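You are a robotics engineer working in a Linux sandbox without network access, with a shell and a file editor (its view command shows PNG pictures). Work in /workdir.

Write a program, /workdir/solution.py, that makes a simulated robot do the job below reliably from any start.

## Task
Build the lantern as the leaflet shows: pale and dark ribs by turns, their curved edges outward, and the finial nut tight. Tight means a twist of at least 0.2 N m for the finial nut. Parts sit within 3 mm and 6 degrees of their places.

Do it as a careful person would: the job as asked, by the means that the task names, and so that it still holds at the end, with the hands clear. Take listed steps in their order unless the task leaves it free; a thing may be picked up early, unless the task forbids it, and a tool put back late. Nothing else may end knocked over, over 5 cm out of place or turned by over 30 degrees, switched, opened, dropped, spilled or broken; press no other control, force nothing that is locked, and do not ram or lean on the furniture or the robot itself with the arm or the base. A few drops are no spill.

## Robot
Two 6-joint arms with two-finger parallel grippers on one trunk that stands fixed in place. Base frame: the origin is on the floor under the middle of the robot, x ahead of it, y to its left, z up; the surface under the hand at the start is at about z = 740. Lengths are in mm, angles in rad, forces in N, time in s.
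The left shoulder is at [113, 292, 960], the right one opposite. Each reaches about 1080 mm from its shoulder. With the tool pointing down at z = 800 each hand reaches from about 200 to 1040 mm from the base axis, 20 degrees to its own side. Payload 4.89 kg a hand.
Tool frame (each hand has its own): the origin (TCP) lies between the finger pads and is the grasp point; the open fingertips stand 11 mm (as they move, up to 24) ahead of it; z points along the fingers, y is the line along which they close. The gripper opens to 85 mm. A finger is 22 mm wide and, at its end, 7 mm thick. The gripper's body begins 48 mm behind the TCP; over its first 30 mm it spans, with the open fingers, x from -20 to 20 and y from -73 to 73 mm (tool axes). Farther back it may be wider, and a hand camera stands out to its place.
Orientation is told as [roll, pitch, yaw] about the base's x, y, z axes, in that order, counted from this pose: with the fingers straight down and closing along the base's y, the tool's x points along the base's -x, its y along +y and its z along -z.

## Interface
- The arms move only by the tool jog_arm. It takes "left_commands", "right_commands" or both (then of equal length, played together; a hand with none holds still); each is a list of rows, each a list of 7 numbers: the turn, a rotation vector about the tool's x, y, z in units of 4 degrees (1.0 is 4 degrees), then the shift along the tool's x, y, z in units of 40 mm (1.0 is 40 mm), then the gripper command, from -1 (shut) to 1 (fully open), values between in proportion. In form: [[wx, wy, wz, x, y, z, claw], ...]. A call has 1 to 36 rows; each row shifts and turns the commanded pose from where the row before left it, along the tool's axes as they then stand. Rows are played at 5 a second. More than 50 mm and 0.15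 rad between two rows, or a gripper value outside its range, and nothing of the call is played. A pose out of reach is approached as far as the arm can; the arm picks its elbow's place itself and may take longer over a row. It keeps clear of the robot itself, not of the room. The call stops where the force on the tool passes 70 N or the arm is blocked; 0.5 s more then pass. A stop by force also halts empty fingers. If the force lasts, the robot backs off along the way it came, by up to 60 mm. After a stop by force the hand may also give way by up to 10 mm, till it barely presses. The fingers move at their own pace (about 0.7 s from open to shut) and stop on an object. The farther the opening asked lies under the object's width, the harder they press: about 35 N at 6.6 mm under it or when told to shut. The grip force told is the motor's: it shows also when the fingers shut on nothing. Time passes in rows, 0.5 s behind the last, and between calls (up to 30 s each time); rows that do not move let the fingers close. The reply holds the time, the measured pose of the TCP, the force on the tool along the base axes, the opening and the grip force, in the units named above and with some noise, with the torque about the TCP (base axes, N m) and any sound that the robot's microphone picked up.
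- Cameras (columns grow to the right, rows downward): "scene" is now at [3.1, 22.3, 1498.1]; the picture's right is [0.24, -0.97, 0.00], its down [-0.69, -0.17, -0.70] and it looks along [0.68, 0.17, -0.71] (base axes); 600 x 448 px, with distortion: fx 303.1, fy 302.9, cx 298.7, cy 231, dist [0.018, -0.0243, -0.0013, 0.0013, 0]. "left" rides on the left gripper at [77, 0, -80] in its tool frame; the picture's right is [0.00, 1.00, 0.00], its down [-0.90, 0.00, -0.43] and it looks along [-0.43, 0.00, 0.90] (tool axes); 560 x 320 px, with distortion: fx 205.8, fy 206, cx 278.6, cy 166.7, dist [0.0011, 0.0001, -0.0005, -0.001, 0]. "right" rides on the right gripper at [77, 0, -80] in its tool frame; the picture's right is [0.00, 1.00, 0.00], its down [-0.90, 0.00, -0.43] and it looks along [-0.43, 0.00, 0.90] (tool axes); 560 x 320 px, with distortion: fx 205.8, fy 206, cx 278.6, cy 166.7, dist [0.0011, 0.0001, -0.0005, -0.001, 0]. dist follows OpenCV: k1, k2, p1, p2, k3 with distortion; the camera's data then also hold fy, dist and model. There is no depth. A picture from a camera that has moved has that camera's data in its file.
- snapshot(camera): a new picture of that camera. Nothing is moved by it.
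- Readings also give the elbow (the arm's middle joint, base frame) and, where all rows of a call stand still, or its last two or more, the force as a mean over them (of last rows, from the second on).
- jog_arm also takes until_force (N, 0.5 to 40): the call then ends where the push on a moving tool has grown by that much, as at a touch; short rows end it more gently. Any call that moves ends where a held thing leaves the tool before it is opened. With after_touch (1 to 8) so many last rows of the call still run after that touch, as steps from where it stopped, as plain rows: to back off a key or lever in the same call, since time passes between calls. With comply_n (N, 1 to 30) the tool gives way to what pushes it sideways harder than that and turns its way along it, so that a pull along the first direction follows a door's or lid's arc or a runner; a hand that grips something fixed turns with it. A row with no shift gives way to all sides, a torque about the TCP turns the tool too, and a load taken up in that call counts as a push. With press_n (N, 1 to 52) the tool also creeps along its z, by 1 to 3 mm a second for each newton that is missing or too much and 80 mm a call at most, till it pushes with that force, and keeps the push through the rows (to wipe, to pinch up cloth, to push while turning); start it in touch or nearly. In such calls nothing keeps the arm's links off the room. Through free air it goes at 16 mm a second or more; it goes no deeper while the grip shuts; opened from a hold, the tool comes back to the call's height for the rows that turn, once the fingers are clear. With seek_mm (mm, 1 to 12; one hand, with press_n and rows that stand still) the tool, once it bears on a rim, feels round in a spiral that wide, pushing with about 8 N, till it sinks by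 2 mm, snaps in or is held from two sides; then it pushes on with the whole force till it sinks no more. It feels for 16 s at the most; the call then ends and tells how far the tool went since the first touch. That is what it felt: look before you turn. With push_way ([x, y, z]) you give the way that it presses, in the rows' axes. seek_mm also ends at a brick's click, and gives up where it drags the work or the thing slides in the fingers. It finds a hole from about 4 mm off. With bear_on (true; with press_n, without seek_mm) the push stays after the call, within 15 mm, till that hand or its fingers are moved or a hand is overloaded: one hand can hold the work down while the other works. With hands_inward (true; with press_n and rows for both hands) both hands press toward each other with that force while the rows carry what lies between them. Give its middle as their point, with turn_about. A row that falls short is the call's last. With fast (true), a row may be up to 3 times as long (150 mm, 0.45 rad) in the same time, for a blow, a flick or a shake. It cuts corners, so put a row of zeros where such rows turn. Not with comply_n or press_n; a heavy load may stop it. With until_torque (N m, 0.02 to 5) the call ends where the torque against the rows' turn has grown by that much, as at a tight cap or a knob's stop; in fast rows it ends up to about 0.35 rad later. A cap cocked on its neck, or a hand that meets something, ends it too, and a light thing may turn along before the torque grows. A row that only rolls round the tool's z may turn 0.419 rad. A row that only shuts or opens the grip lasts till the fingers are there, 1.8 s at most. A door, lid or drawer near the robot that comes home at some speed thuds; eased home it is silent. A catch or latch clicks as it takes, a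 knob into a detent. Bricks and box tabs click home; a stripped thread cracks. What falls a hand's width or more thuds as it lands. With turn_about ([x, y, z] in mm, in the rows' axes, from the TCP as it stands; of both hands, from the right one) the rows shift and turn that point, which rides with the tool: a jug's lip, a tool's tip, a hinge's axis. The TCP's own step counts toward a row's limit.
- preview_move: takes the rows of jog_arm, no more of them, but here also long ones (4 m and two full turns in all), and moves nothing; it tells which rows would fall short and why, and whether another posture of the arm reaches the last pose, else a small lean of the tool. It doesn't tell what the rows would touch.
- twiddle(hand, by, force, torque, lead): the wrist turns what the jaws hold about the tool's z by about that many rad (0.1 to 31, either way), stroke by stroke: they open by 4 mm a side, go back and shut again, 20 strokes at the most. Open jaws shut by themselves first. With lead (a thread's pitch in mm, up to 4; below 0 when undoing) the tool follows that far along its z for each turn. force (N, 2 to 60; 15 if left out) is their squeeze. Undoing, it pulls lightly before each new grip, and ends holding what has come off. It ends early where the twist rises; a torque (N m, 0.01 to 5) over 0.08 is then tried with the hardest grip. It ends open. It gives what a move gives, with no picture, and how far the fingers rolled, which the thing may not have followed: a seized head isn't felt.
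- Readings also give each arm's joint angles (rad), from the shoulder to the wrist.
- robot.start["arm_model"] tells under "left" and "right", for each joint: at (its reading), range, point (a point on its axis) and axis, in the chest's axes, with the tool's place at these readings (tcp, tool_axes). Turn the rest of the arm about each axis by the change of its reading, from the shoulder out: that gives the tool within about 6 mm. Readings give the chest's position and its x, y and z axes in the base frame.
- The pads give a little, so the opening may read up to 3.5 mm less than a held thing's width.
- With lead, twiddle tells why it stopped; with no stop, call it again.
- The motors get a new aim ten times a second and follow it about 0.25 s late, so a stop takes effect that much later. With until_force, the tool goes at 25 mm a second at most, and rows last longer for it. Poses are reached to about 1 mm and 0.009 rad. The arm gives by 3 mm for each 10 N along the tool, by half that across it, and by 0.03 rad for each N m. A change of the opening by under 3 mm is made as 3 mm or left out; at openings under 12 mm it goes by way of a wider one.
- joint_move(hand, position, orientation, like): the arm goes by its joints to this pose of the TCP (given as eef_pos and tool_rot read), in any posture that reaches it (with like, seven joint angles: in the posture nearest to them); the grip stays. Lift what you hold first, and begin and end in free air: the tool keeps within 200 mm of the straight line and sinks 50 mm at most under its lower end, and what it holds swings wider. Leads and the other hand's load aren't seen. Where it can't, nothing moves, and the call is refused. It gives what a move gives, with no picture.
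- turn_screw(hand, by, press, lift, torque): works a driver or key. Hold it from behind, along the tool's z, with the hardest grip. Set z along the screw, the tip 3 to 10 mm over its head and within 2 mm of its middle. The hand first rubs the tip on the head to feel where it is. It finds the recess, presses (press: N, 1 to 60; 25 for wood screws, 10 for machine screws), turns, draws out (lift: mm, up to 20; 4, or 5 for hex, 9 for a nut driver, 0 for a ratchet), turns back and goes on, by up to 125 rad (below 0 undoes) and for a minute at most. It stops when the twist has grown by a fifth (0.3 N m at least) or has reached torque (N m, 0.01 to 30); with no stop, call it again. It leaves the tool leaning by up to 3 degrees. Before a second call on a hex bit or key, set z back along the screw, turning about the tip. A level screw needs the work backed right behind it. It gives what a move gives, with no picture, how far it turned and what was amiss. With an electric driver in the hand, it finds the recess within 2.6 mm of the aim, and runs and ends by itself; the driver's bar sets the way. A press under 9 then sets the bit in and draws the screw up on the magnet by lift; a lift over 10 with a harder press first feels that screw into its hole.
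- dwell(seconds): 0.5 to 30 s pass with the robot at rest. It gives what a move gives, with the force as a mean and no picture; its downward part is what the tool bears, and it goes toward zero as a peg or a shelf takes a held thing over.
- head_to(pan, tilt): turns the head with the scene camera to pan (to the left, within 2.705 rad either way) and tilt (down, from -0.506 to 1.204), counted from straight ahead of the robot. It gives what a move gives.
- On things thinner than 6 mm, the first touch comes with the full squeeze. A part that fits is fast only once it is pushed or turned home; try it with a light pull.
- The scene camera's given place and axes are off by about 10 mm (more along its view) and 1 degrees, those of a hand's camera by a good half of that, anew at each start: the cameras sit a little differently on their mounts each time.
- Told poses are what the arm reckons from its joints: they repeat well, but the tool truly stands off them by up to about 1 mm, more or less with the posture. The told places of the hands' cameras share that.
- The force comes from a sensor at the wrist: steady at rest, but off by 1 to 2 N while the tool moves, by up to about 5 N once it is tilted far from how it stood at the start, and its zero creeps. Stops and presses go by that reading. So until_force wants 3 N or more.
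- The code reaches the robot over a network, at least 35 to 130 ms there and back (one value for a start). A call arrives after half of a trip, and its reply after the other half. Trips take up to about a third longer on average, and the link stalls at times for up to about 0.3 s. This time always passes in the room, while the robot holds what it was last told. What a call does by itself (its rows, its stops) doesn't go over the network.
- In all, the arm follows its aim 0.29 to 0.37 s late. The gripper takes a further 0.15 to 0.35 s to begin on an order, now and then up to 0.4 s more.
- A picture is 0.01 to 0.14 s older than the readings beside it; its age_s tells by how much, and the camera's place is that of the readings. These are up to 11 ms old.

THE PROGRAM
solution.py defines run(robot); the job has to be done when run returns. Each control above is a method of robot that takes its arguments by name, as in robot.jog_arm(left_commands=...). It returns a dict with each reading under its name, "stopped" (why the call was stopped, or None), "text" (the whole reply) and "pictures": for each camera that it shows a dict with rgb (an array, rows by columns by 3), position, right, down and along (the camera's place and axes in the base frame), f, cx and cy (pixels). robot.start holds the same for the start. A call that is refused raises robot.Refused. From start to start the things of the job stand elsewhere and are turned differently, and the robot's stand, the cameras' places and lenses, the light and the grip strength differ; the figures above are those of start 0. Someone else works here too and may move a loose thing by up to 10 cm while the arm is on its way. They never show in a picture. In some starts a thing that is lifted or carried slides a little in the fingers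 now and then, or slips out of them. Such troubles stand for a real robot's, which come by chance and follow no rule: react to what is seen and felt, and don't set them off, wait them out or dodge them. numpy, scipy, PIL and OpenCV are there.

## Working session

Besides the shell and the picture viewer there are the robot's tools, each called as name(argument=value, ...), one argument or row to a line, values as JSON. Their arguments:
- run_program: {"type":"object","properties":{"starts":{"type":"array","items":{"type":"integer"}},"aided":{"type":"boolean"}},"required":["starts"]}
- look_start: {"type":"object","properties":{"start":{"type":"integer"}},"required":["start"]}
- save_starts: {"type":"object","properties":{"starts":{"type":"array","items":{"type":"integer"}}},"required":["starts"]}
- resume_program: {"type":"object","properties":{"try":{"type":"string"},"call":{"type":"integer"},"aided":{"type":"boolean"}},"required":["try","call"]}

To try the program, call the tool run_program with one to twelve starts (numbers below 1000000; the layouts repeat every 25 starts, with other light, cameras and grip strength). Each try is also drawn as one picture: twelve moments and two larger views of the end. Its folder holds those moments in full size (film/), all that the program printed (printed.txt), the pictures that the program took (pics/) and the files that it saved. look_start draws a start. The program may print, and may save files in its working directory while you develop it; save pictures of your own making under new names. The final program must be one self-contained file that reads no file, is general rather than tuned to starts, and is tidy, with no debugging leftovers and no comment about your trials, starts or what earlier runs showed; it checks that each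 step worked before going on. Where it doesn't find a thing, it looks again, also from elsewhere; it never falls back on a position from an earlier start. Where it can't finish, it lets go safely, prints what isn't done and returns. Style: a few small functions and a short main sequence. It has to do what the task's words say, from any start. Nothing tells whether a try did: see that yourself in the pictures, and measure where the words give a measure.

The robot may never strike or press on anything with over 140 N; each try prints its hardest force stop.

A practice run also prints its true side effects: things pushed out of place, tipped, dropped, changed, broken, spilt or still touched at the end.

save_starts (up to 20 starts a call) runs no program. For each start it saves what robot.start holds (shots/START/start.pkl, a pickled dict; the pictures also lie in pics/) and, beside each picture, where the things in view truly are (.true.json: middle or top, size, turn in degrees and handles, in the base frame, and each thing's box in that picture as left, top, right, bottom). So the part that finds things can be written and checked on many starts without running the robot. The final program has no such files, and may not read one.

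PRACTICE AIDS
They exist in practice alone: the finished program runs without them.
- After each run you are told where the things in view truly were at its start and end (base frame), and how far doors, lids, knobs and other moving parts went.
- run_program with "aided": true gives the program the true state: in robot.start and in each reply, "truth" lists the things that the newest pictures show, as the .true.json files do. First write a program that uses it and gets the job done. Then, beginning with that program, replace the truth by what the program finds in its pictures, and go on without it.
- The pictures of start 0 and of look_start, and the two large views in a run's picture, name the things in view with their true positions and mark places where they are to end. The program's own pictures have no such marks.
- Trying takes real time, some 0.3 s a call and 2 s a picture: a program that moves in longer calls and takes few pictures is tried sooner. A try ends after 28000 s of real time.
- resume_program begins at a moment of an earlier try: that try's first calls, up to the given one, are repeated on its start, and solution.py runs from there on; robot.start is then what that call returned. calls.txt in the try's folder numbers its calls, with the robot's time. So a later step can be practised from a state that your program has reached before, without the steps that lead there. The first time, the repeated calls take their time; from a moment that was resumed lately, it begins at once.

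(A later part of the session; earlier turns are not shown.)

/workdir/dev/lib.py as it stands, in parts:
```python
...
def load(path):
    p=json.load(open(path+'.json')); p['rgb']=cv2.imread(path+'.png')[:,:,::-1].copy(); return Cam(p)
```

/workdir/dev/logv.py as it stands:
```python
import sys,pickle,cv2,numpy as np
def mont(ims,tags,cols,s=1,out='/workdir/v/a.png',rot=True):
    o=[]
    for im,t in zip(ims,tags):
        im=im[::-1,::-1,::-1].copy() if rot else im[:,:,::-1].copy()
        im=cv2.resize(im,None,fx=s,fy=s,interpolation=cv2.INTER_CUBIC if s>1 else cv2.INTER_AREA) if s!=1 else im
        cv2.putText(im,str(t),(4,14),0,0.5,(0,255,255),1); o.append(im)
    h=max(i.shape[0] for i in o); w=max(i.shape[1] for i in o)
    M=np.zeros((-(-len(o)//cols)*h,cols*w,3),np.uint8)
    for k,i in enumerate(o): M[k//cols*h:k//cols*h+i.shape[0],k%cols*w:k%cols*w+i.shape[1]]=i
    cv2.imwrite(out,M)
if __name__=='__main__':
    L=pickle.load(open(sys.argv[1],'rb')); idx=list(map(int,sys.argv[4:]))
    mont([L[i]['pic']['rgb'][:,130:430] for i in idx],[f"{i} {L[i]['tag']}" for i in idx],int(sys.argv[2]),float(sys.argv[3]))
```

run_program(
  starts=[200,201,203,204,209,210,215,216,217,224],
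  aided=true,
)

```text
start 200: the program ran to its end; ended at 407 s after 197 calls; force stops 0; side effects: none; picture: runs/013_start200/film.png
truly, at the start (base frame, mm): battery puck middle [802.0, 482.0, 758.0], turned 50.0 degrees; lamp ring middle [581.0, 283.0, 756.0], turned -13.0 degrees; tube shade middle [960.0, 216.0, 789.0], turned 27.0 degrees; pale rib middle [879.0, 505.0, 813.0], turned 45.0 degrees; dark rib middle [549.0, 104.0, 813.0], turned -135.0 degrees; pale rib middle [584.0, 68.0, 813.0], turned -135.0 degrees; dark rib middle [915.0, 469.0, 813.0], turned 45.0 degrees; pale rib middle [985.0, 398.0, 813.0], turned 45.0 degrees; dark rib middle [514.0, 139.0, 813.0], turned -135.0 degrees; pale rib middle [620.0, 33.0, 813.0], turned -135.0 degrees; dark rib middle [950.0, 434.0, 813.0], turned 45.0 degrees; slotted crown middle [709.0, 133.0, 760.0], turned -135.0 degrees; lantern roof middle [874.0, 166.0, 758.0], turned 84.0 degrees; finial nut middle [616.0, 227.0, 762.0], turned -40.0 degrees; address label middle [525.0, -108.0, 815.0], turned -135.0 degrees; label feeder middle [559.0, -142.0, 777.0], turned -135.0 degrees
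truly, at the end (base frame, mm): tube shade middle [729.0, 289.0, 825.0], turned 32.0 degrees; pale rib middle [782.0, 289.0, 823.0], turned 0.0 degrees; dark rib middle [690.0, 327.0, 823.0], turned 135.0 degrees; pale rib middle [728.0, 343.0, 823.0], turned 90.0 degrees; dark rib middle [690.0, 251.0, 823.0], turned -135.0 degrees; pale rib middle [728.0, 236.0, 823.0], turned -90.0 degrees; dark rib middle [766.0, 327.0, 823.0], turned 45.0 degrees; pale rib middle [675.0, 289.0, 823.0], turned -180.0 degrees; dark rib middle [766.0, 251.0, 823.0], turned -45.0 degrees; slotted crown middle [728.0, 289.0, 886.0], turned -135.0 degrees; lantern roof middle [875.0, 166.0, 757.0], turned 83.0 degrees; finial nut middle [728.0, 289.0, 937.0], turned -65.0 degrees; lantern foot middle [728.0, 289.0, 840.0], turned -135.0 degrees; lantern kit board middle [753.0, 265.0, 753.0], turned -135.0 degrees; address label middle [525.0, -108.0, 815.0], turned -135.0 degrees; label feeder middle [559.0, -142.0, 777.0], turned -135.0 degrees

start 201: the program ran to its end; ended at 385 s after 194 calls; force stops 0; side effects: none; picture: runs/013_start201/film.png
truly, at the start (base frame, mm): battery puck middle [850.0, 434.0, 758.0], turned 33.0 degrees; lamp ring middle [631.0, 222.0, 756.0], turned 99.0 degrees; tube shade middle [957.0, 310.0, 799.0], turned 108.0 degrees; pale rib middle [879.0, 505.0, 813.0], turned 45.0 degrees; dark rib middle [549.0, 104.0, 813.0], turned -135.0 degrees; pale rib middle [584.0, 68.0, 813.0], turned -135.0 degrees; dark rib middle [915.0, 469.0, 813.0], turned 45.0 degrees; pale rib middle [985.0, 398.0, 813.0], turned 45.0 degrees; dark rib middle [514.0, 139.0, 813.0], turned -135.0 degrees; pale rib middle [620.0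, 33.0, 813.0], turned -135.0 degrees; dark rib middle [950.0, 434.0, 813.0], turned 45.0 degrees; slotted crown middle [760.0, 76.0, 760.0], turned 116.0 degrees; lantern roof middle [889.0, 221.0, 761.0], turned -95.0 degrees; finial nut middle [483.0, 212.0, 754.0], turned -33.0 degrees; address label middle [525.0, -108.0, 815.0], turned -135.0 degrees; label feeder middle [559.0, -142.0, 777.0], turned -135.0 degrees
truly, at the end (base frame, mm): tube shade middle [729.0, 291.0, 825.0], turned 33.0 degrees; pale rib middle [782.0, 291.0, 823.0], turned 0.0 degrees; dark rib middle [691.0, 328.0, 823.0], turned 135.0 degrees; pale rib middle [729.0, 344.0, 823.0], turned 90.0 degrees; dark rib middle [692.0, 252.0, 823.0], turned -135.0 degrees; pale rib middle [730.0, 237.0, 823.0], turned -89.0 degrees; dark rib middle [767.0, 329.0, 823.0], turned 45.0 degrees; pale rib middle [676.0, 290.0, 823.0], turned -180.0 degrees; dark rib middle [767.0, 253.0, 823.0], turned -45.0 degrees; slotted crown middle [729.0, 291.0, 886.0], turned 90.0 degrees; lantern roof middle [729.0, 290.0, 907.0], turned -79.0 degrees; finial nut middle [483.0, 212.0, 754.0], turned -33.0 degrees; lantern foot middle [729.0, 291.0, 840.0], turned -134.0 degrees; lantern kit board middle [753.0, 265.0, 753.0], turned -135.0 degrees; address label middle [525.0, -108.0, 815.0], turned -135.0 degrees
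MOVED ring [631.0, 222.0, 756.0] [616.0, 214.0, 756.0] 0
MOVED ring [616.0, 214.0, 756.0] [565.0, 187.0, 756.0] 0

start 203: the program ran to its end; ended at 443 s after 220 calls; force stops 0; side effects: none; picture: runs/013_start203/film.png
truly, at the start (base frame, mm): battery puck middle [894.0, 368.0, 758.0], turned 136.0 degrees; lamp ring middle [620.0, 151.0, 756.0], turned 148.0 degrees; tube shade middle [935.0, 303.0, 799.0], turned -140.0 degrees; pale rib middle [879.0, 505.0, 813.0], turned 45.0 degrees; dark rib middle [549.0, 104.0, 813.0], turned -135.0 degrees; pale rib middle [584.0, 68.0, 813.0], turned -135.0 degrees; dark rib middle [915.0, 469.0, 813.0], turned 45.0 degrees; pale rib middle [985.0, 398.0, 813.0], turned 45.0 degrees; dark rib middle [514.0, 139.0, 813.0], turned -135.0 degrees; pale rib middle [620.0, 33.0, 813.0], turned -135.0 degrees; dark rib middle [950.0, 434.0, 813.0], turned 45.0 degrees; slotted crown middle [752.0, 80.0, 760.0], turned 117.0 degrees; lantern roof middle [919.0, 179.0, 751.0], turned -108.0 degrees; finial nut middle [540.0, 271.0, 752.0], turned 169.0 degrees; address label middle [525.0, -108.0, 815.0], turned -135.0 degrees; label feeder middle [559.0, -142.0, 777.0], turned -135.0 degrees
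truly, at the end (base frame, mm): tube shade middle [729.0, 289.0, 825.0], turned -153.0 degrees; pale rib middle [783.0, 290.0, 823.0], turned 1.0 degrees; dark rib middle [691.0, 327.0, 823.0], turned 135.0 degrees; pale rib middle [729.0, 343.0, 823.0], turned 90.0 degrees; dark rib middle [691.0, 251.0, 823.0], turned -134.0 degrees; pale rib middle [729.0, 236.0, 823.0], turned -90.0 degrees; dark rib middle [767.0, 327.0, 823.0], turned 45.0 degrees; pale rib middle [676.0, 289.0, 823.0], turned -179.0 degrees; dark rib middle [767.0, 252.0, 823.0], turned -45.0 degrees; slotted crown middle [729.0, 289.0, 886.0], turned 90.0 degrees; lantern roof middle [729.0, 290.0, 907.0], turned -124.0 degrees; finial nut middle [729.0, 289.0, 937.0], turned 153.0 degrees; lantern foot middle [729.0, 289.0, 840.0], turned -135.0 degrees; lantern kit board middle [753.0, 265.0, 753.0], turned -135.0 degrees; address label middle [525.0, -108.0, 815.0], turned -135.0 degrees; label feeder middle [559.0, -142.0, 777.0], turned -135.0 degrees

start 204: the program ran to its end; ended at 328 s after 171 calls; force stops 0; side effects: none; picture: runs/013_start204/film.png
truly, at the start (base frame, mm): battery puck middle [863.0, 423.0, 758.0], turned 130.0 degrees; lamp ring middle [612.0, 338.0, 752.0], turned 178.0 degrees; tube shade middle [931.0, 349.0, 799.0], turned -21.0 degrees; pale rib middle [879.0, 505.0, 813.0], turned 45.0 degrees; dark rib middle [549.0, 104.0, 813.0], turned -135.0 degrees; pale rib middle [584.0, 68.0, 813.0], turned -135.0 degrees; dark rib middle [915.0, 469.0, 813.0], turned 45.0 degrees; pale rib middle [985.0, 398.0, 813.0], turned 45.0 degrees; dark rib middle [514.0, 139.0, 813.0], turned -135.0 degrees; pale rib middle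 [620.0, 33.0, 813.0], turned -135.0 degrees; dark rib middle [950.0, 434.0, 813.0], turned 45.0 degrees; slotted crown middle [771.0, 42.0, 757.0], turned -56.0 degrees; lantern roof middle [893.0, 178.0, 757.0], turned 57.0 degrees; finial nut middle [525.0, 220.0, 762.0], turned 104.0 degrees; address label middle [525.0, -108.0, 815.0], turned -135.0 degrees; label feeder middle [559.0, -142.0, 777.0], turned -135.0 degrees
truly, at the end (base frame, mm): battery puck middle [728.0, 290.0, 784.0], turned 76.0 degrees; lamp ring middle [612.0, 339.0, 752.0], turned 178.0 degrees; tube shade middle [875.0, 412.0, 780.0], turned 43.0 degrees; pale rib middle [782.0, 290.0, 823.0], turned 0.0 degrees; dark rib middle [690.0, 328.0, 823.0], turned 135.0 degrees; pale rib middle [728.0, 343.0, 823.0], turned 90.0 degrees; dark rib middle [691.0, 252.0, 823.0], turned -135.0 degrees; pale rib middle [807.0, 362.0, 753.0], turned -163.0 degrees; dark rib middle [766.0, 328.0, 823.0], turned 45.0 degrees; pale rib middle [675.0, 290.0, 823.0], turned 180.0 degrees; dark rib middle [766.0, 252.0, 823.0], turned -45.0 degrees; slotted crown middle [729.0, 290.0, 886.0], turned -90.0 degrees; lantern roof middle [893.0, 178.0, 757.0], turned 57.0 degrees; finial nut middle [728.0, 290.0, 937.0], turned 91.0 degrees; lantern foot middle [728.0, 290.0, 840.0], turned -135.0 degrees; lantern kit board middle [753.0, 265.0, 753.0], turned -135.0 degrees
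stop shade stopped in row 5 (left hand): the held thing left the tool; the commanded pose is now the measured one
hover shade off [ -23.9   28.9 -174.6] tilt 31 gap 16.7
stop rib stopped in row 23 (left hand): the held thing left the tool; the commanded pose is now the measured one
hover rib off [ -55.   -26.9 -177.5] tilt 0 gap 0.0
lifted crown off [ 0.1  0.1 -0.3] tilt 6 gap 28.1
hover crown off [-0.1 -0.  -0.4] tilt 6 gap 28.1

start 209: the program ran to its end; ended at 416 s after 212 calls; force stops 0; side effects: none; picture: runs/013_start209/film.png
truly, at the start (base frame, mm): battery puck middle [881.0, 407.0, 758.0], turned -27.0 degrees; lamp ring middle [660.0, 164.0, 756.0], turned 102.0 degrees; tube shade middle [1045.0, 366.0, 799.0], turned 50.0 degrees; pale rib middle [879.0, 505.0, 813.0], turned 45.0 degrees; dark rib middle [549.0, 104.0, 813.0], turned -135.0 degrees; pale rib middle [584.0, 68.0, 813.0], turned -135.0 degrees; dark rib middle [915.0, 469.0, 813.0], turned 45.0 degrees; pale rib middle [985.0, 398.0, 813.0], turned 45.0 degrees; dark rib middle [514.0, 139.0, 813.0], turned -135.0 degrees; pale rib middle [620.0, 33.0, 813.0], turned -135.0 degrees; dark rib middle [950.0, 434.0, 813.0], turned 45.0 degrees; slotted crown middle [779.0, 88.0, 760.0], turned -41.0 degrees; lantern roof middle [851.0, 247.0, 761.0], turned 113.0 degrees; finial nut middle [511.0, 216.0, 762.0], turned -99.0 degrees; address label middle [525.0, -108.0, 815.0], turned -135.0 degrees; label feeder middle [559.0, -142.0, 777.0], turned -135.0 degrees
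truly, at the end (base frame, mm): tube shade middle [728.0, 290.0, 825.0], turned 5.0 degrees; pale rib middle [782.0, 290.0, 823.0], turned 1.0 degrees; dark rib middle [690.0, 326.0, 823.0], turned 136.0 degrees; pale rib middle [728.0, 342.0, 823.0], turned 91.0 degrees; dark rib middle [691.0, 251.0, 823.0], turned -135.0 degrees; pale rib middle [729.0, 236.0, 823.0], turned -89.0 degrees; dark rib middle [766.0, 327.0, 823.0], turned 46.0 degrees; pale rib middle [675.0, 288.0, 823.0], turned -180.0 degrees; dark rib middle [767.0, 252.0, 823.0], turned -44.0 degrees; slotted crown middle [779.0, 88.0, 760.0], turned -41.0 degrees; lantern roof middle [729.0, 289.0, 885.0], turned -57.0 degrees; finial nut middle [729.0, 289.0, 937.0], turned -111.0 degrees; lantern foot middle [729.0, 289.0, 840.0], turned -134.0 degrees; lantern kit board middle [753.0, 265.0, 753.0], turned -135.0 degrees; address label middle [525.0, -108.0, 815.0], turned -135.0 degrees

start 210: the program ran to its end; ended at 330 s after 164 calls; force stops 0; side effects: none; picture: runs/013_start210/film.png
truly, at the start (base frame, mm): battery puck middle [715.0, 449.0, 754.0], turned 168.0 degrees; lamp ring middle [639.0, 185.0, 756.0], turned 145.0 degrees; tube shade middle [884.0, 320.0, 799.0], turned 90.0 degrees; pale rib middle [879.0, 505.0, 813.0], turned 45.0 degrees; dark rib middle [549.0, 104.0, 813.0], turned -135.0 degrees; pale rib middle [584.0, 68.0, 813.0], turned -135.0 degrees; dark rib middle [915.0, 469.0, 813.0], turned 45.0 degrees; pale rib middle [985.0, 398.0, 813.0], turned 45.0 degrees; dark rib middle [514.0, 139.0, 813.0], turned -135.0 degrees; pale rib middle [620.0, 33.0, 813.0], turned -135.0 degrees; dark rib middle [950.0,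 434.0, 813.0], turned 45.0 degrees; slotted crown middle [767.0, 89.0, 760.0], turned -157.0 degrees; lantern roof middle [1019.0, 274.0, 751.0], turned -37.0 degrees; finial nut middle [555.0, 262.0, 762.0], turned -81.0 degrees; address label middle [525.0, -108.0, 815.0], turned -135.0 degrees; label feeder middle [559.0, -142.0, 777.0], turned -135.0 degrees
truly, at the end (base frame, mm): battery puck middle [715.0, 449.0, 754.0], turned 168.0 degrees; tube shade middle [728.0, 290.0, 825.0], turned 75.0 degrees; pale rib middle [881.0, 382.0, 753.0], turned -83.0 degrees; dark rib middle [690.0, 328.0, 823.0], turned 135.0 degrees; pale rib middle [727.0, 344.0, 823.0], turned 90.0 degrees; dark rib middle [690.0, 252.0, 823.0], turned -135.0 degrees; pale rib middle [728.0, 237.0, 823.0], turned -90.0 degrees; dark rib middle [765.0, 328.0, 823.0], turned 45.0 degrees; pale rib middle [674.0, 290.0, 823.0], turned -179.0 degrees; dark rib middle [766.0, 253.0, 823.0], turned -45.0 degrees; slotted crown middle [728.0, 290.0, 886.0], turned -180.0 degrees; lantern roof middle [1019.0, 274.0, 751.0], turned -37.0 degrees; finial nut middle [728.0, 290.0, 937.0], turned -97.0 degrees; lantern foot middle [728.0, 290.0, 840.0], turned -134.0 degrees; lantern kit board middle [753.0, 265.0, 753.0], turned -135.0 degrees
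stop rib stopped in row 13 (left hand): the held thing left the tool; the commanded pose is now the measured one
hover rib off [ -54.3   52.7 -168.2] tilt 0 gap 0.0

start 215: the program ran to its end; ended at 389 s after 198 calls; force stops 0; side effects: none; picture: runs/013_start215/film.png
truly, at the start (base frame, mm): battery puck middle [825.0, 457.0, 758.0], turned -80.0 degrees; lamp ring middle [638.0, 157.0, 756.0], turned -57.0 degrees; tube shade middle [992.0, 227.0, 789.0], turned 72.0 degrees; pale rib middle [879.0, 505.0, 813.0], turned 45.0 degrees; dark rib middle [549.0, 104.0, 813.0], turned -135.0 degrees; pale rib middle [584.0, 68.0, 813.0], turned -135.0 degrees; dark rib middle [915.0, 469.0, 813.0], turned 45.0 degrees; pale rib middle [985.0, 398.0, 813.0], turned 45.0 degrees; dark rib middle [514.0, 139.0, 813.0], turned -135.0 degrees; pale rib middle [620.0, 33.0, 813.0], turned -135.0 degrees; dark rib middle [950.0, 434.0, 813.0], turned 45.0 degrees; slotted crown middle [747.0, 71.0, 760.0], turned 148.0 degrees; lantern roof middle [861.0, 238.0, 761.0], turned 101.0 degrees; finial nut middle [550.0, 221.0, 762.0], turned -144.0 degrees; address label middle [525.0, -108.0, 815.0], turned -135.0 degrees; label feeder middle [559.0, -142.0, 777.0], turned -135.0 degrees
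truly, at the end (base frame, mm): battery puck middle [773.0, 429.0, 758.0], turned -85.0 degrees; tube shade middle [728.0, 290.0, 825.0], turned 67.0 degrees; pale rib middle [783.0, 290.0, 823.0], turned 1.0 degrees; dark rib middle [691.0, 326.0, 823.0], turned 135.0 degrees; pale rib middle [728.0, 343.0, 823.0], turned 91.0 degrees; dark rib middle [692.0, 251.0, 823.0], turned -134.0 degrees; pale rib middle [730.0, 236.0, 823.0], turned -89.0 degrees; dark rib middle [766.0, 328.0, 823.0], turned 46.0 degrees; pale rib middle [676.0, 288.0, 823.0], turned -179.0 degrees; dark rib middle [768.0, 252.0, 823.0], turned -44.0 degrees; slotted crown middle [729.0, 289.0, 886.0], turned 136.0 degrees; lantern roof middle [729.0, 290.0, 907.0], turned -145.0 degrees; finial nut middle [729.0, 290.0, 937.0], turned -166.0 degrees; lantern foot middle [729.0, 289.0, 840.0], turned -134.0 degrees; lantern kit board middle [753.0, 265.0, 753.0], turned -135.0 degrees
lifted puck off [-52.1 -27.4 -39.2] tilt 0 gap 0.0
hover puck off [  44.7  139.4 -191.5] tilt 0 gap 0.0

start 216: the program ran to its end; ended at 418 s after 198 calls; force stops 0; side effects: none; picture: runs/013_start216/film.png
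truly, at the start (base frame, mm): battery puck middle [689.0, 420.0, 755.0], turned -53.0 degrees; lamp ring middle [667.0, 179.0, 756.0], turned -163.0 degrees; tube shade middle [996.0, 253.0, 789.0], turned 95.0 degrees; pale rib middle [879.0, 505.0, 813.0], turned 45.0 degrees; dark rib middle [549.0, 104.0, 813.0], turned -135.0 degrees; pale rib middle [584.0, 68.0, 813.0], turned -135.0 degrees; dark rib middle [915.0, 469.0, 813.0], turned 45.0 degrees; pale rib middle [985.0, 398.0, 813.0], turned 45.0 degrees; dark rib middle [514.0, 139.0, 813.0], turned -135.0 degrees; pale rib middle [620.0, 33.0, 813.0], turned -135.0 degrees; dark rib middle [950.0, 434.0, 813.0], turned 45.0 degrees; slotted crown middle [778.0, 99.0, 760.0], turned -103.0 degrees; lantern roof middle [875.0, 235.0, 761.0], turned -28.0 degrees; finial nut middle [573.0, 156.0, 762.0], turned -120.0 degrees; address label middle [525.0, -108.0, 815.0], turned -135.0 degrees; label feeder middle [559.0, -142.0, 777.0], turned -135.0 degrees
truly, at the end (base frame, mm): battery puck middle [688.0, 420.0, 755.0], turned -53.0 degrees; tube shade middle [728.0, 290.0, 825.0], turned 80.0 degrees; pale rib middle [781.0, 290.0, 823.0], turned 0.0 degrees; dark rib middle [690.0, 327.0, 823.0], turned 135.0 degrees; pale rib middle [728.0, 343.0, 823.0], turned 90.0 degrees; dark rib middle [690.0, 252.0, 823.0], turned -135.0 degrees; pale rib middle [728.0, 236.0, 823.0], turned -89.0 degrees; dark rib middle [765.0, 327.0, 823.0], turned 45.0 degrees; pale rib middle [674.0, 289.0, 823.0], turned -180.0 degrees; dark rib middle [765.0, 252.0, 823.0], turned -45.0 degrees; slotted crown middle [728.0, 289.0, 886.0], turned -135.0 degrees; lantern roof middle [728.0, 290.0, 907.0],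 turned -4.0 degrees; finial nut middle [728.0, 290.0, 937.0], turned 166.0 degrees; lantern foot middle [728.0, 290.0, 840.0], turned -135.0 degrees; lantern kit board middle [753.0, 265.0, 753.0], turned -135.0 degrees; address label middle [525.0, -108.0, 815.0], turned -135.0 degrees
hover rib off [ 0.4 -1.1 -7.2] tilt 1 gap 6.0
hover rib off [-0.8 -0.8 -5.6] tilt 1 gap 6.0
hover rib off [ 0.  -1.4 -4. ] tilt 0 gap 6.0
hover rib off [ -1.8   0.9 -16.8] tilt 1 gap 6.0
hover rib off [ 0.8  0.5 -4.5] tilt 0 gap 6.0

start 217: the program ran to its end; ended at 395 s after 181 calls; force stops 0; side effects: none; picture: runs/013_start217/film.png
truly, at the start (base frame, mm): battery puck middle [793.0, 477.0, 758.0], turned 95.0 degrees; lamp ring middle [716.0, 430.0, 755.0], turned 129.0 degrees; tube shade middle [904.0, 322.0, 799.0], turned -123.0 degrees; pale rib middle [879.0, 505.0, 813.0], turned 45.0 degrees; dark rib middle [549.0, 104.0, 813.0], turned -135.0 degrees; pale rib middle [584.0, 68.0, 813.0], turned -135.0 degrees; dark rib middle [915.0, 469.0, 813.0], turned 45.0 degrees; pale rib middle [985.0, 398.0, 813.0], turned 45.0 degrees; dark rib middle [514.0, 139.0, 813.0], turned -135.0 degrees; pale rib middle [620.0, 33.0, 813.0], turned -135.0 degrees; dark rib middle [950.0, 434.0, 813.0], turned 45.0 degrees; slotted crown middle [709.0, 133.0, 760.0], turned -135.0 degrees; lantern roof middle [923.0, 206.0, 757.0], turned 124.0 degrees; finial nut middle [592.0, 231.0, 762.0], turned 100.0 degrees; address label middle [525.0, -108.0, 815.0], turned -135.0 degrees; label feeder middle [559.0, -142.0, 777.0], turned -135.0 degrees
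truly, at the end (base frame, mm): lamp ring middle [715.0, 430.0, 755.0], turned 128.0 degrees; tube shade middle [728.0, 290.0, 825.0], turned -136.0 degrees; pale rib middle [782.0, 291.0, 823.0], turned 2.0 degrees; dark rib middle [690.0, 326.0, 823.0], turned 136.0 degrees; pale rib middle [727.0, 343.0, 823.0], turned 91.0 degrees; dark rib middle [692.0, 251.0, 823.0], turned -133.0 degrees; pale rib middle [730.0, 236.0, 823.0], turned -89.0 degrees; dark rib middle [765.0, 328.0, 823.0], turned 46.0 degrees; pale rib middle [675.0, 288.0, 823.0], turned -178.0 degrees; dark rib middle [767.0, 253.0, 823.0], turned -44.0 degrees; slotted crown middle [728.0, 289.0, 886.0], turned -134.0 degrees; lantern roof middle [923.0, 205.0, 757.0], turned 124.0 degrees; finial nut middle [728.0, 289.0, 937.0], turned 85.0 degrees; lantern foot middle [728.0, 289.0, 840.0], turned -133.0 degrees; lantern kit board middle [753.0, 265.0, 753.0], turned -135.0 degrees; address label middle [525.0, -108.0, 815.0], turned -135.0 degrees
hover rib off [ 0.6 -3.2 -0.7] tilt 0 gap 6.0
hover rib off [-0.2 -2.7 -1. ] tilt 0 gap 6.0

start 224: the program ran to its end; ended at 395 s after 179 calls; force stops 0; side effects: none; picture: runs/013_start224/film.png
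truly, at the start (base frame, mm): battery puck middle [851.0, 371.0, 758.0], turned 86.0 degrees; lamp ring middle [565.0, 262.0, 756.0], turned -121.0 degrees; tube shade middle [948.0, 335.0, 799.0], turned 124.0 degrees; pale rib middle [879.0, 505.0, 813.0], turned 45.0 degrees; dark rib middle [549.0, 104.0, 813.0], turned -135.0 degrees; pale rib middle [584.0, 68.0, 813.0], turned -135.0 degrees; dark rib middle [915.0, 469.0, 813.0], turned 45.0 degrees; pale rib middle [985.0, 398.0, 813.0], turned 45.0 degrees; dark rib middle [514.0, 139.0, 813.0], turned -135.0 degrees; pale rib middle [620.0, 33.0, 813.0], turned -135.0 degrees; dark rib middle [950.0, 434.0, 813.0], turned 45.0 degrees; slotted crown middle [768.0, 78.0, 760.0], turned -52.0 degrees; lantern roof middle [1063.0, 390.0, 761.0], turned 22.0 degrees; finial nut middle [575.0, 172.0, 762.0], turned -151.0 degrees; address label middle [525.0, -108.0, 815.0], turned -135.0 degrees; label feeder middle [559.0, -142.0, 777.0], turned -135.0 degrees
truly, at the end (base frame, mm): battery puck middle [729.0, 290.0, 784.0], turned 91.0 degrees; lamp ring middle [729.0, 291.0, 799.0], turned -142.0 degrees; tube shade middle [729.0, 290.0, 825.0], turned 39.0 degrees; pale rib middle [782.0, 290.0, 823.0], turned 1.0 degrees; dark rib middle [691.0, 329.0, 823.0], turned 134.0 degrees; pale rib middle [729.0, 344.0, 823.0], turned 90.0 degrees; dark rib middle [691.0, 253.0, 823.0], turned -135.0 degrees; pale rib middle [782.0, 349.0, 767.0], turned 154.0 degrees; dark rib middle [767.0, 328.0, 823.0], turned 45.0 degrees; pale rib middle [675.0, 291.0, 823.0], turned 180.0 degrees; dark rib middle [767.0, 253.0, 823.0], turned -45.0 degrees; slotted crown middle [768.0, 77.0, 760.0], turned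 -52.0 degrees; lantern roof middle [1064.0, 390.0, 761.0], turned 22.0 degrees; finial nut middle [543.0, 242.0, 762.0], turned 166.0 degrees; lantern foot middle [729.0, 291.0, 840.0], turned -135.0 degrees; lantern kit board middle [753.0, 265.0, 753.0], turned -135.0 degrees
hover rib off [ 0.8 -2.3 -2.2] tilt 0 gap 5.9
hover rib off [-0.2 -0.1 -5.5] tilt 0 gap 5.9
stop rib stopped in row 24 (left hand): the held thing left the tool; the commanded pose is now the measured one
hover rib off [ -44.8  -18.1 -177. ] tilt 0 gap 0.0
hover rib off [ 0.4 -1.9 -4.8] tilt 0 gap 5.9
stop nut stopped in row 9 (left hand): the held thing left the tool; the commanded pose is now the measured one
hover nut off [ -93.3   22.7 -243.6] tilt 0 gap 0.0
```

```bash
cd /workdir
grep -n -B8 -A6 "left the tool" runs/013_start204/out.txt | cut -c1-220 | head -60; grep -n -A12 "== puck" runs/013_start215/out.txt | cut -c1-220; grep -h NOTE runs/013_*/out.txt | cut -c1-100 | sed 's/[0-9.]\+/N/g' | sort | uniq -c | sort -rn
```

```text
14-short [690.2 327.  901.8] err [-1.5  0.4  1.3] F [0.4, 0.0, -0.5] gap 65.5 0.1 t 35.7 None
15-snap 4 puck done
16-== shade 10.0 19.325467074800567
17-snap 5 shade pre
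18-grip [928.8 348.5 841. ] err [ 0.6 -0.  -1. ] F [-0.2, 0.0, 0.0] gap 58.9 31.3 t 46.0 None
19-lift [928.7 348.4 880.1] err [ 0.5 -0.1 -1.9] F [0.1, -0.4, -1.3] gap 58.9 31.5 t 47.2 None
20-snap 6 shade lifted
21-INHAND lifted shade [0.1 0.1 0.9] 0 -21.0 58.9
22:   NOTE stopped in row 5 (left hand): the held thing left the tool; the commanded pose is now the measured one
23:carried [ 929.7  347.6 1023.6] err [0. 0. 0.] F [0.5, -0.2, -0.7] gap 16.7 1.3 t 48.8 stopped in row 5 (left hand): the held thing left the tool; the commanded pose is now the measured one
24-snap 7 shade hover
25-INHAND hover shade [ -23.9   28.9 -174.6] 31 -14.0 16.7
26-enter [ 751.1  262.9 1185.8] err [-0.3 -0.5  0.3] F [0.3, 0.0, 0.5] gap 0.0 26.3 t 57.2 None
27-seat -3.6 [ 751.3  262.5 1038. ] err [-0.1 -0.9  0.7] F [0.3, 0.0, 0.1] gap 0.0 25.7 t 63.8 None
28-grip [ 751.3  262.6 1037.9] err [-0.1 -0.8  0.6] F [0.2, -0.1, 0.3] gap 72.7 0.1 t 65.6 None
29-snap 8 shade done
--
65-grip [778.5 289.9 882.5] err [ 0.  -0.1  0. ] F [-0.1, -0.3, 0.5] gap 20.0 0.1 t 139.2 None
66-== rib pale rib [985.0, 398.0, 813.0] -90
67-lean 10 -2.450412709225258
68-snap 15 rib pre
69-down [979.5 392.1 871.4] err [-0.  -0.4 -0.5] F [-0.6, -0.3, 0.6] gap 23.9 0.0 t 148.9 None
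70-grip [979.5 392.1 871.5] err [-0.  -0.4 -0.4] F [-0.7, -0.2, 0.5] gap 5.9 31.3 t 150.5 None
71-lift [979.5 392.2 892.8] err [-0.  -0.3 -1.1] F [-0.4, -0.2, -1.5] gap 5.9 30.9 t 151.8 None
72-   NOTE heard: thud
73:   NOTE stopped in row 23 (left hand): the held thing left the tool; the commanded pose is now the measured one
74:carried [ 831.6  319.8 1059.2] err [0. 0. 0.] F [0.1, -0.1, -0.2] gap 0.0 26.3 t 157.0 stopped in row 23 (left hand): the held thing left the tool; the commanded pose is now the measured one
75-snap 16 rib hover
76-INHAND hover rib [ -55.   -26.9 -177.5] 0 0.0 0.0
77-== rib dark rib [514.0, 139.0, 813.0] 45
78-lean 0 1.079969350591449
79-snap 17 rib pre
80-down [516.7 141.1 872.2] err [ 0.2 -0.4 -0.1] F [0.0, -0.5, 0.1] gap 23.9 0.2 t 165.3 None
2:== puck 0.0 19.5
3-snap 1 puck pre
4-grip [818.  457.4 775.1] err [-0.5  0.4  0.6] F [0.1, 2.7, 1.7] gap 0.0 23.3 t 14.9 None
5-lift [818.1 456.8 814.3] err [-0.4 -0.2 -0.2] F [0.2, 1.0, -0.4] gap 0.0 22.9 t 15.9 None
6-snap 2 puck lifted
7-INHAND lifted puck [-52.1 -27.4 -39.2] 0 -85.0 0.0
8-carried [723.6 294.9 966.6] err [-0.  -0.5  0. ] F [-1.5, -0.6, -0.6] gap 0.0 23.1 t 19.8 None
9-snap 3 puck hover
10-INHAND hover puck [  44.7  139.4 -191.5] 0 -85.0 0.0
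11-== ring -59.99999999999999 19.452802448803403
12-snap 4 ring pre
13-grip [634.3 162.6 776.4] err [ 0.  -0.8  0.3] F [-1.8, -1.2, -0.5] gap 42.0 40.7 t 27.5 None
14-lift [634.1 162.4 815.9] err [-0.2 -1.  -0.2] F [-1.7, -1.2, -1.5] gap 42.0 40.0 t 28.5 None
    105    NOTE stopped in row N (left hand): the force on the tool changed by as much as was asked; the com
     25    NOTE stopped in row N (left hand): it sank and bears again, or is held from two sides; the comman
     16    NOTE the left tool went since the first touch: [N, -N, -N]
     15    NOTE stopped in row N (left hand): the force on the tool changed by as much as was asked; the co
     12    NOTE the left tool went since the first touch: [N, N, -N]
     10    NOTE the left tool went since the first touch: [-N, N, -N]
      9    NOTE the left tool went since the first touch: [-N, -N, -N]
      4    NOTE heard: thud
      3    NOTE stopped in row N (left hand): the held thing left the tool; the commanded pose is now the m
      2    NOTE stopped in row N (left hand): the held thing left the tool; the commanded pose is now the me
```

```bash
cd /workdir && grep -h "INHAND" runs/013_start216/out.txt runs/013_start217/out.txt runs/013_start224/out.txt | cut -c1-100; grep -h -E "^(in|seek|seat|enter)" runs/013_*/out.txt | awk '{print $1, $2}' | grep -E "^(in|seek|seat) " | sort | uniq -c | sort -k2,2 -k3n | awk '{printf "%s:%s(%s) ",$2,$3,$1}'
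```

```text
INHAND lifted ring [-0.3  0.2 -0.3] 0 -163.0 42.0
INHAND hover ring [ 0.5  0.1 -0.3] 0 162.0 42.0
INHAND lifted shade [ 0.4  0.  -0.6] 0 95.0 58.8
INHAND hover shade [-0.   0.3 -1. ] 0 80.0 58.8
INHAND hover rib [ 0.4 -1.1 -7.2] 1 90.0 6.0
INHAND hover rib [ 0.  -0.8 -0.5] 0 -180.0 6.0
INHAND hover rib [-0.8 -0.8 -5.6] 1 0.0 6.0
INHAND hover rib [ 0.  -1.4 -4. ] 0 -90.0 6.0
INHAND hover rib [-0.7  0.2  0.4] 0 45.0 6.0
INHAND hover rib [ -1.8   0.9 -16.8] 1 135.0 6.0
INHAND hover rib [-0.6 -0.   0.4] 0 -136.0 6.0
INHAND hover rib [ 0.8  0.5 -4.5] 0 -45.0 6.0
INHAND lifted crown [-0.5 -0.2  0.4] 0 -103.0 27.6
INHAND hover crown [-0.8 -0.2 -0.3] 0 -135.0 27.6
INHAND lifted roof [-0.3  0.1 -0.4] 0 -28.0 58.0
INHAND hover roof [-1.4  0.7 -0.7] 0 -3.0 58.0
INHAND lifted nut [ 1.5 -1.   0.2] 1 -119.0 26.8
INHAND hover nut [ 0.1 -2.  -0.1] 1 166.0 26.8
INHAND lifted puck [-0.  -1.   0.9] 0 94.0 49.9
INHAND hover puck [ 0.2 -0.3 -0. ] 0 79.0 49.9
INHAND lifted shade [ 0.  -1.   0.8] 0 -123.0 58.9
INHAND hover shade [ 0.  -0.9 -0.1] 0 -138.0 58.9
INHAND hover rib [ 0.6 -3.2 -0.7] 0 90.0 6.0
INHAND hover rib [ 0.8 -1.2 -0.9] 0 -180.0 6.0
INHAND hover rib [ 0.5 -0.4 -0.3] 0 0.0 6.0
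INHAND hover rib [-0.2 -2.7 -1. ] 0 -90.0 6.0
INHAND hover rib [-0.9 -1.5  0. ] 1 45.0 6.0
INHAND hover rib [ 1.2  0.  -0.6] 0 134.0 6.0
INHAND hover rib [-0.2 -1.7 -0.7] 0 -135.0 6.0
INHAND hover rib [ 1.  -1.2 -0.9] 0 -45.0 6.0
INHAND lifted crown [-0.6  0.3 -0. ] 0 -135.0 27.6
INHAND hover crown [ 0.2 -0.1 -0.7] 0 -135.0 27.6
INHAND lifted nut [-0.5 -0.1  0.3] 0 100.0 26.9
INHAND hover nut [ 0.6 -0.1  0. ] 1 85.0 26.9
INHAND lifted puck [ 0.3 -0.9  1. ] 0 86.0 50.8
INHAND hover puck [-0.1 -0.3 -0.1] 0 91.0 50.8
INHAND lifted ring [-0.4 -0.9  0.4] 0 -121.0 42.0
INHAND hover ring [-0.4 -1.4  0.4] 0 -142.0 41.6
INHAND lifted shade [ 0.2 -0.1  1.2] 0 124.0 58.7
INHAND hover shade [ 0.4 -0.8 -0.4] 0 39.0 58.7
INHAND hover rib [ 0.8 -2.3 -2.2] 0 90.0 5.9
INHAND hover rib [ 0.9 -1.  -0.6] 0 180.0 5.9
INHAND hover rib [-0.2 -0.1 -5.5] 0 0.0 5.9
INHAND hover rib [ -44.8  -18.1 -177. ] 0 1.0 0.0
INHAND hover rib [ 0.4 -1.9 -4.8] 0 45.0 5.9
INHAND hover rib [ 0.  -1.9 -0.4] 0 135.0 5.9
INHAND hover rib [-0.7 -1.6  0.4] 0 -135.0 5.9
INHAND hover rib [ 0.4 -1.1 -0.3] 0 -45.0 5.9
INHAND lifted nut [-0.4 -1.2 -0.3] 0 -152.0 26.8
INHAND hover nut [ -93.3   22.7 -243.6] 0 166.0 0.0
in:-3.7(1) in:-0.4(1) in:-0.3(3) in:-0.2(4) in:-0.1(3) in:0.0(11) in:0.1(3) in:0.2(6) in:0.3(1) in:5.4(1) in:5.7(1) in:7.7(1) in:12.2(4) in:12.3(1) in:12.4(2) in:12.5(6) in:12.6(4) in:12.7(6) in:12.8(2) in:12.9(2) in:13.0(1) in:13.1(3) in:13.2(3) in:13.4(1) in:13.5(1) in:13.6(1) in:15.5(1) in:17.1(2) in:18.0(1) seat:-4.2(1) seat:-4.1(1) seat:-3.6(1) seat:-3.4(1) seat:-3.2(1) seat:-0.8(1) seat:-0.7(3) seat:-0.6(4) seat:-0.5(3) seat:-0.4(4) seat:-0.3(2) seat:-0.2(1) seat:-0.1(4) seat:0.0(2) seat:0.1(2) seat:0.2(4) seat:0.3(1) seat:1.4(1) seat:17.4(1) seek:-1.7(1) seek:-1.6(1) seek:-1.2(1) seek:-1.1(1) seek:-0.9(1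) seek:-0.8(3) seek:-0.6(1) seek:-0.5(3) seek:-0.4(2) seek:-0.3(1) seek:-0.1(4) seek:[728.8(1) seek:[729.3(1) seek:[729.4(1) seek:0.0(4) seek:0.1(4) seek:0.2(6) seek:0.3(3) seek:0.4(1) seek:2.8(1) seek:3.4(1) seek:3.7(1) seek:4.4(1) seek:4.6(1) seek:4.7(1) seek:6.4(1) 
```

```bash
cd /workdir && python3 -c "
import sys; sys.path.insert(0,'dev')
from logv import *
np.set_printoptions(suppress=True,precision=0)
for s,name in ((215,'puck'),(201,'ring')):
    TR=pickle.load(open(f'runs/013_start{s}/tr.pkl','rb')); last=None
    for e in TR[:45]:
        c=[t['centre'] for t in e['truth'] or [] if name in t['name']]
        if c!=last: print(s,e['t'],e['T'][:3,3],c,e['n']); last=c
ims=[];tags=[]
for s in (204,210,224):
    L=pickle.load(open(f'runs/013_start{s}/log.pkl','rb'))
    for tag in ('ribs','end'):
        e=[e for e in L if e['tag']==tag][0]; ims.append(e['pic']['rgb']); tags.append(f'{s} {tag}')
    print([ (t['name'],t['centre'],t['tilt'],t['foot_top_z']) for t in L[-1]['truth'] if 'rib' in t['name'] and t['centre'][2]<800])
mont(ims,tags,2,1.5)
"
```

```text
215 0.0 [ 592.  530. 1007.] [[825.0, 457.0, 758.0]] 0
215 12.9 [818. 457. 775.] [[773.0, 429.0, 758.0]] 2
201 0.0 [ 473.  404. 1046.] [[631.0, 222.0, 756.0]] 0
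201 39.1 [624. 223. 826.] [[620.0, 216.0, 756.0]] 5
201 43.2 [609. 217. 826.] [[565.0, 187.0, 756.0]] 6
201 54.6 [565. 194. 816.] [[565.0, 187.0, 796.0]] 8
201 58.6 [723. 296. 966.] [[729.0, 291.0, 947.0]] 9
201 59.6 [723. 296. 960.] [[728.0, 291.0, 940.0]] 10
201 60.5 [723. 294. 960.] [[728.0, 290.0, 940.0]] 10
201 62.4 [722. 296. 960.] [[728.0, 291.0, 940.0]] 10
201 63.3 [723. 295. 961.] [[729.0, 290.0, 941.0]] 10
201 65.0 [724. 295. 947.] [[729.0, 290.0, 927.0]] 10
201 71.6 [723. 295. 819.] [[729.0, 290.0, 799.0]] 10
[('pale rib', [807.0, 362.0, 753.0], 90, [750.0, 756.0])]
[('pale rib', [881.0, 382.0, 753.0], 90, [750.0, 756.0])]
[('pale rib', [782.0, 349.0, 767.0], 87, [747.0, 788.0])]
```

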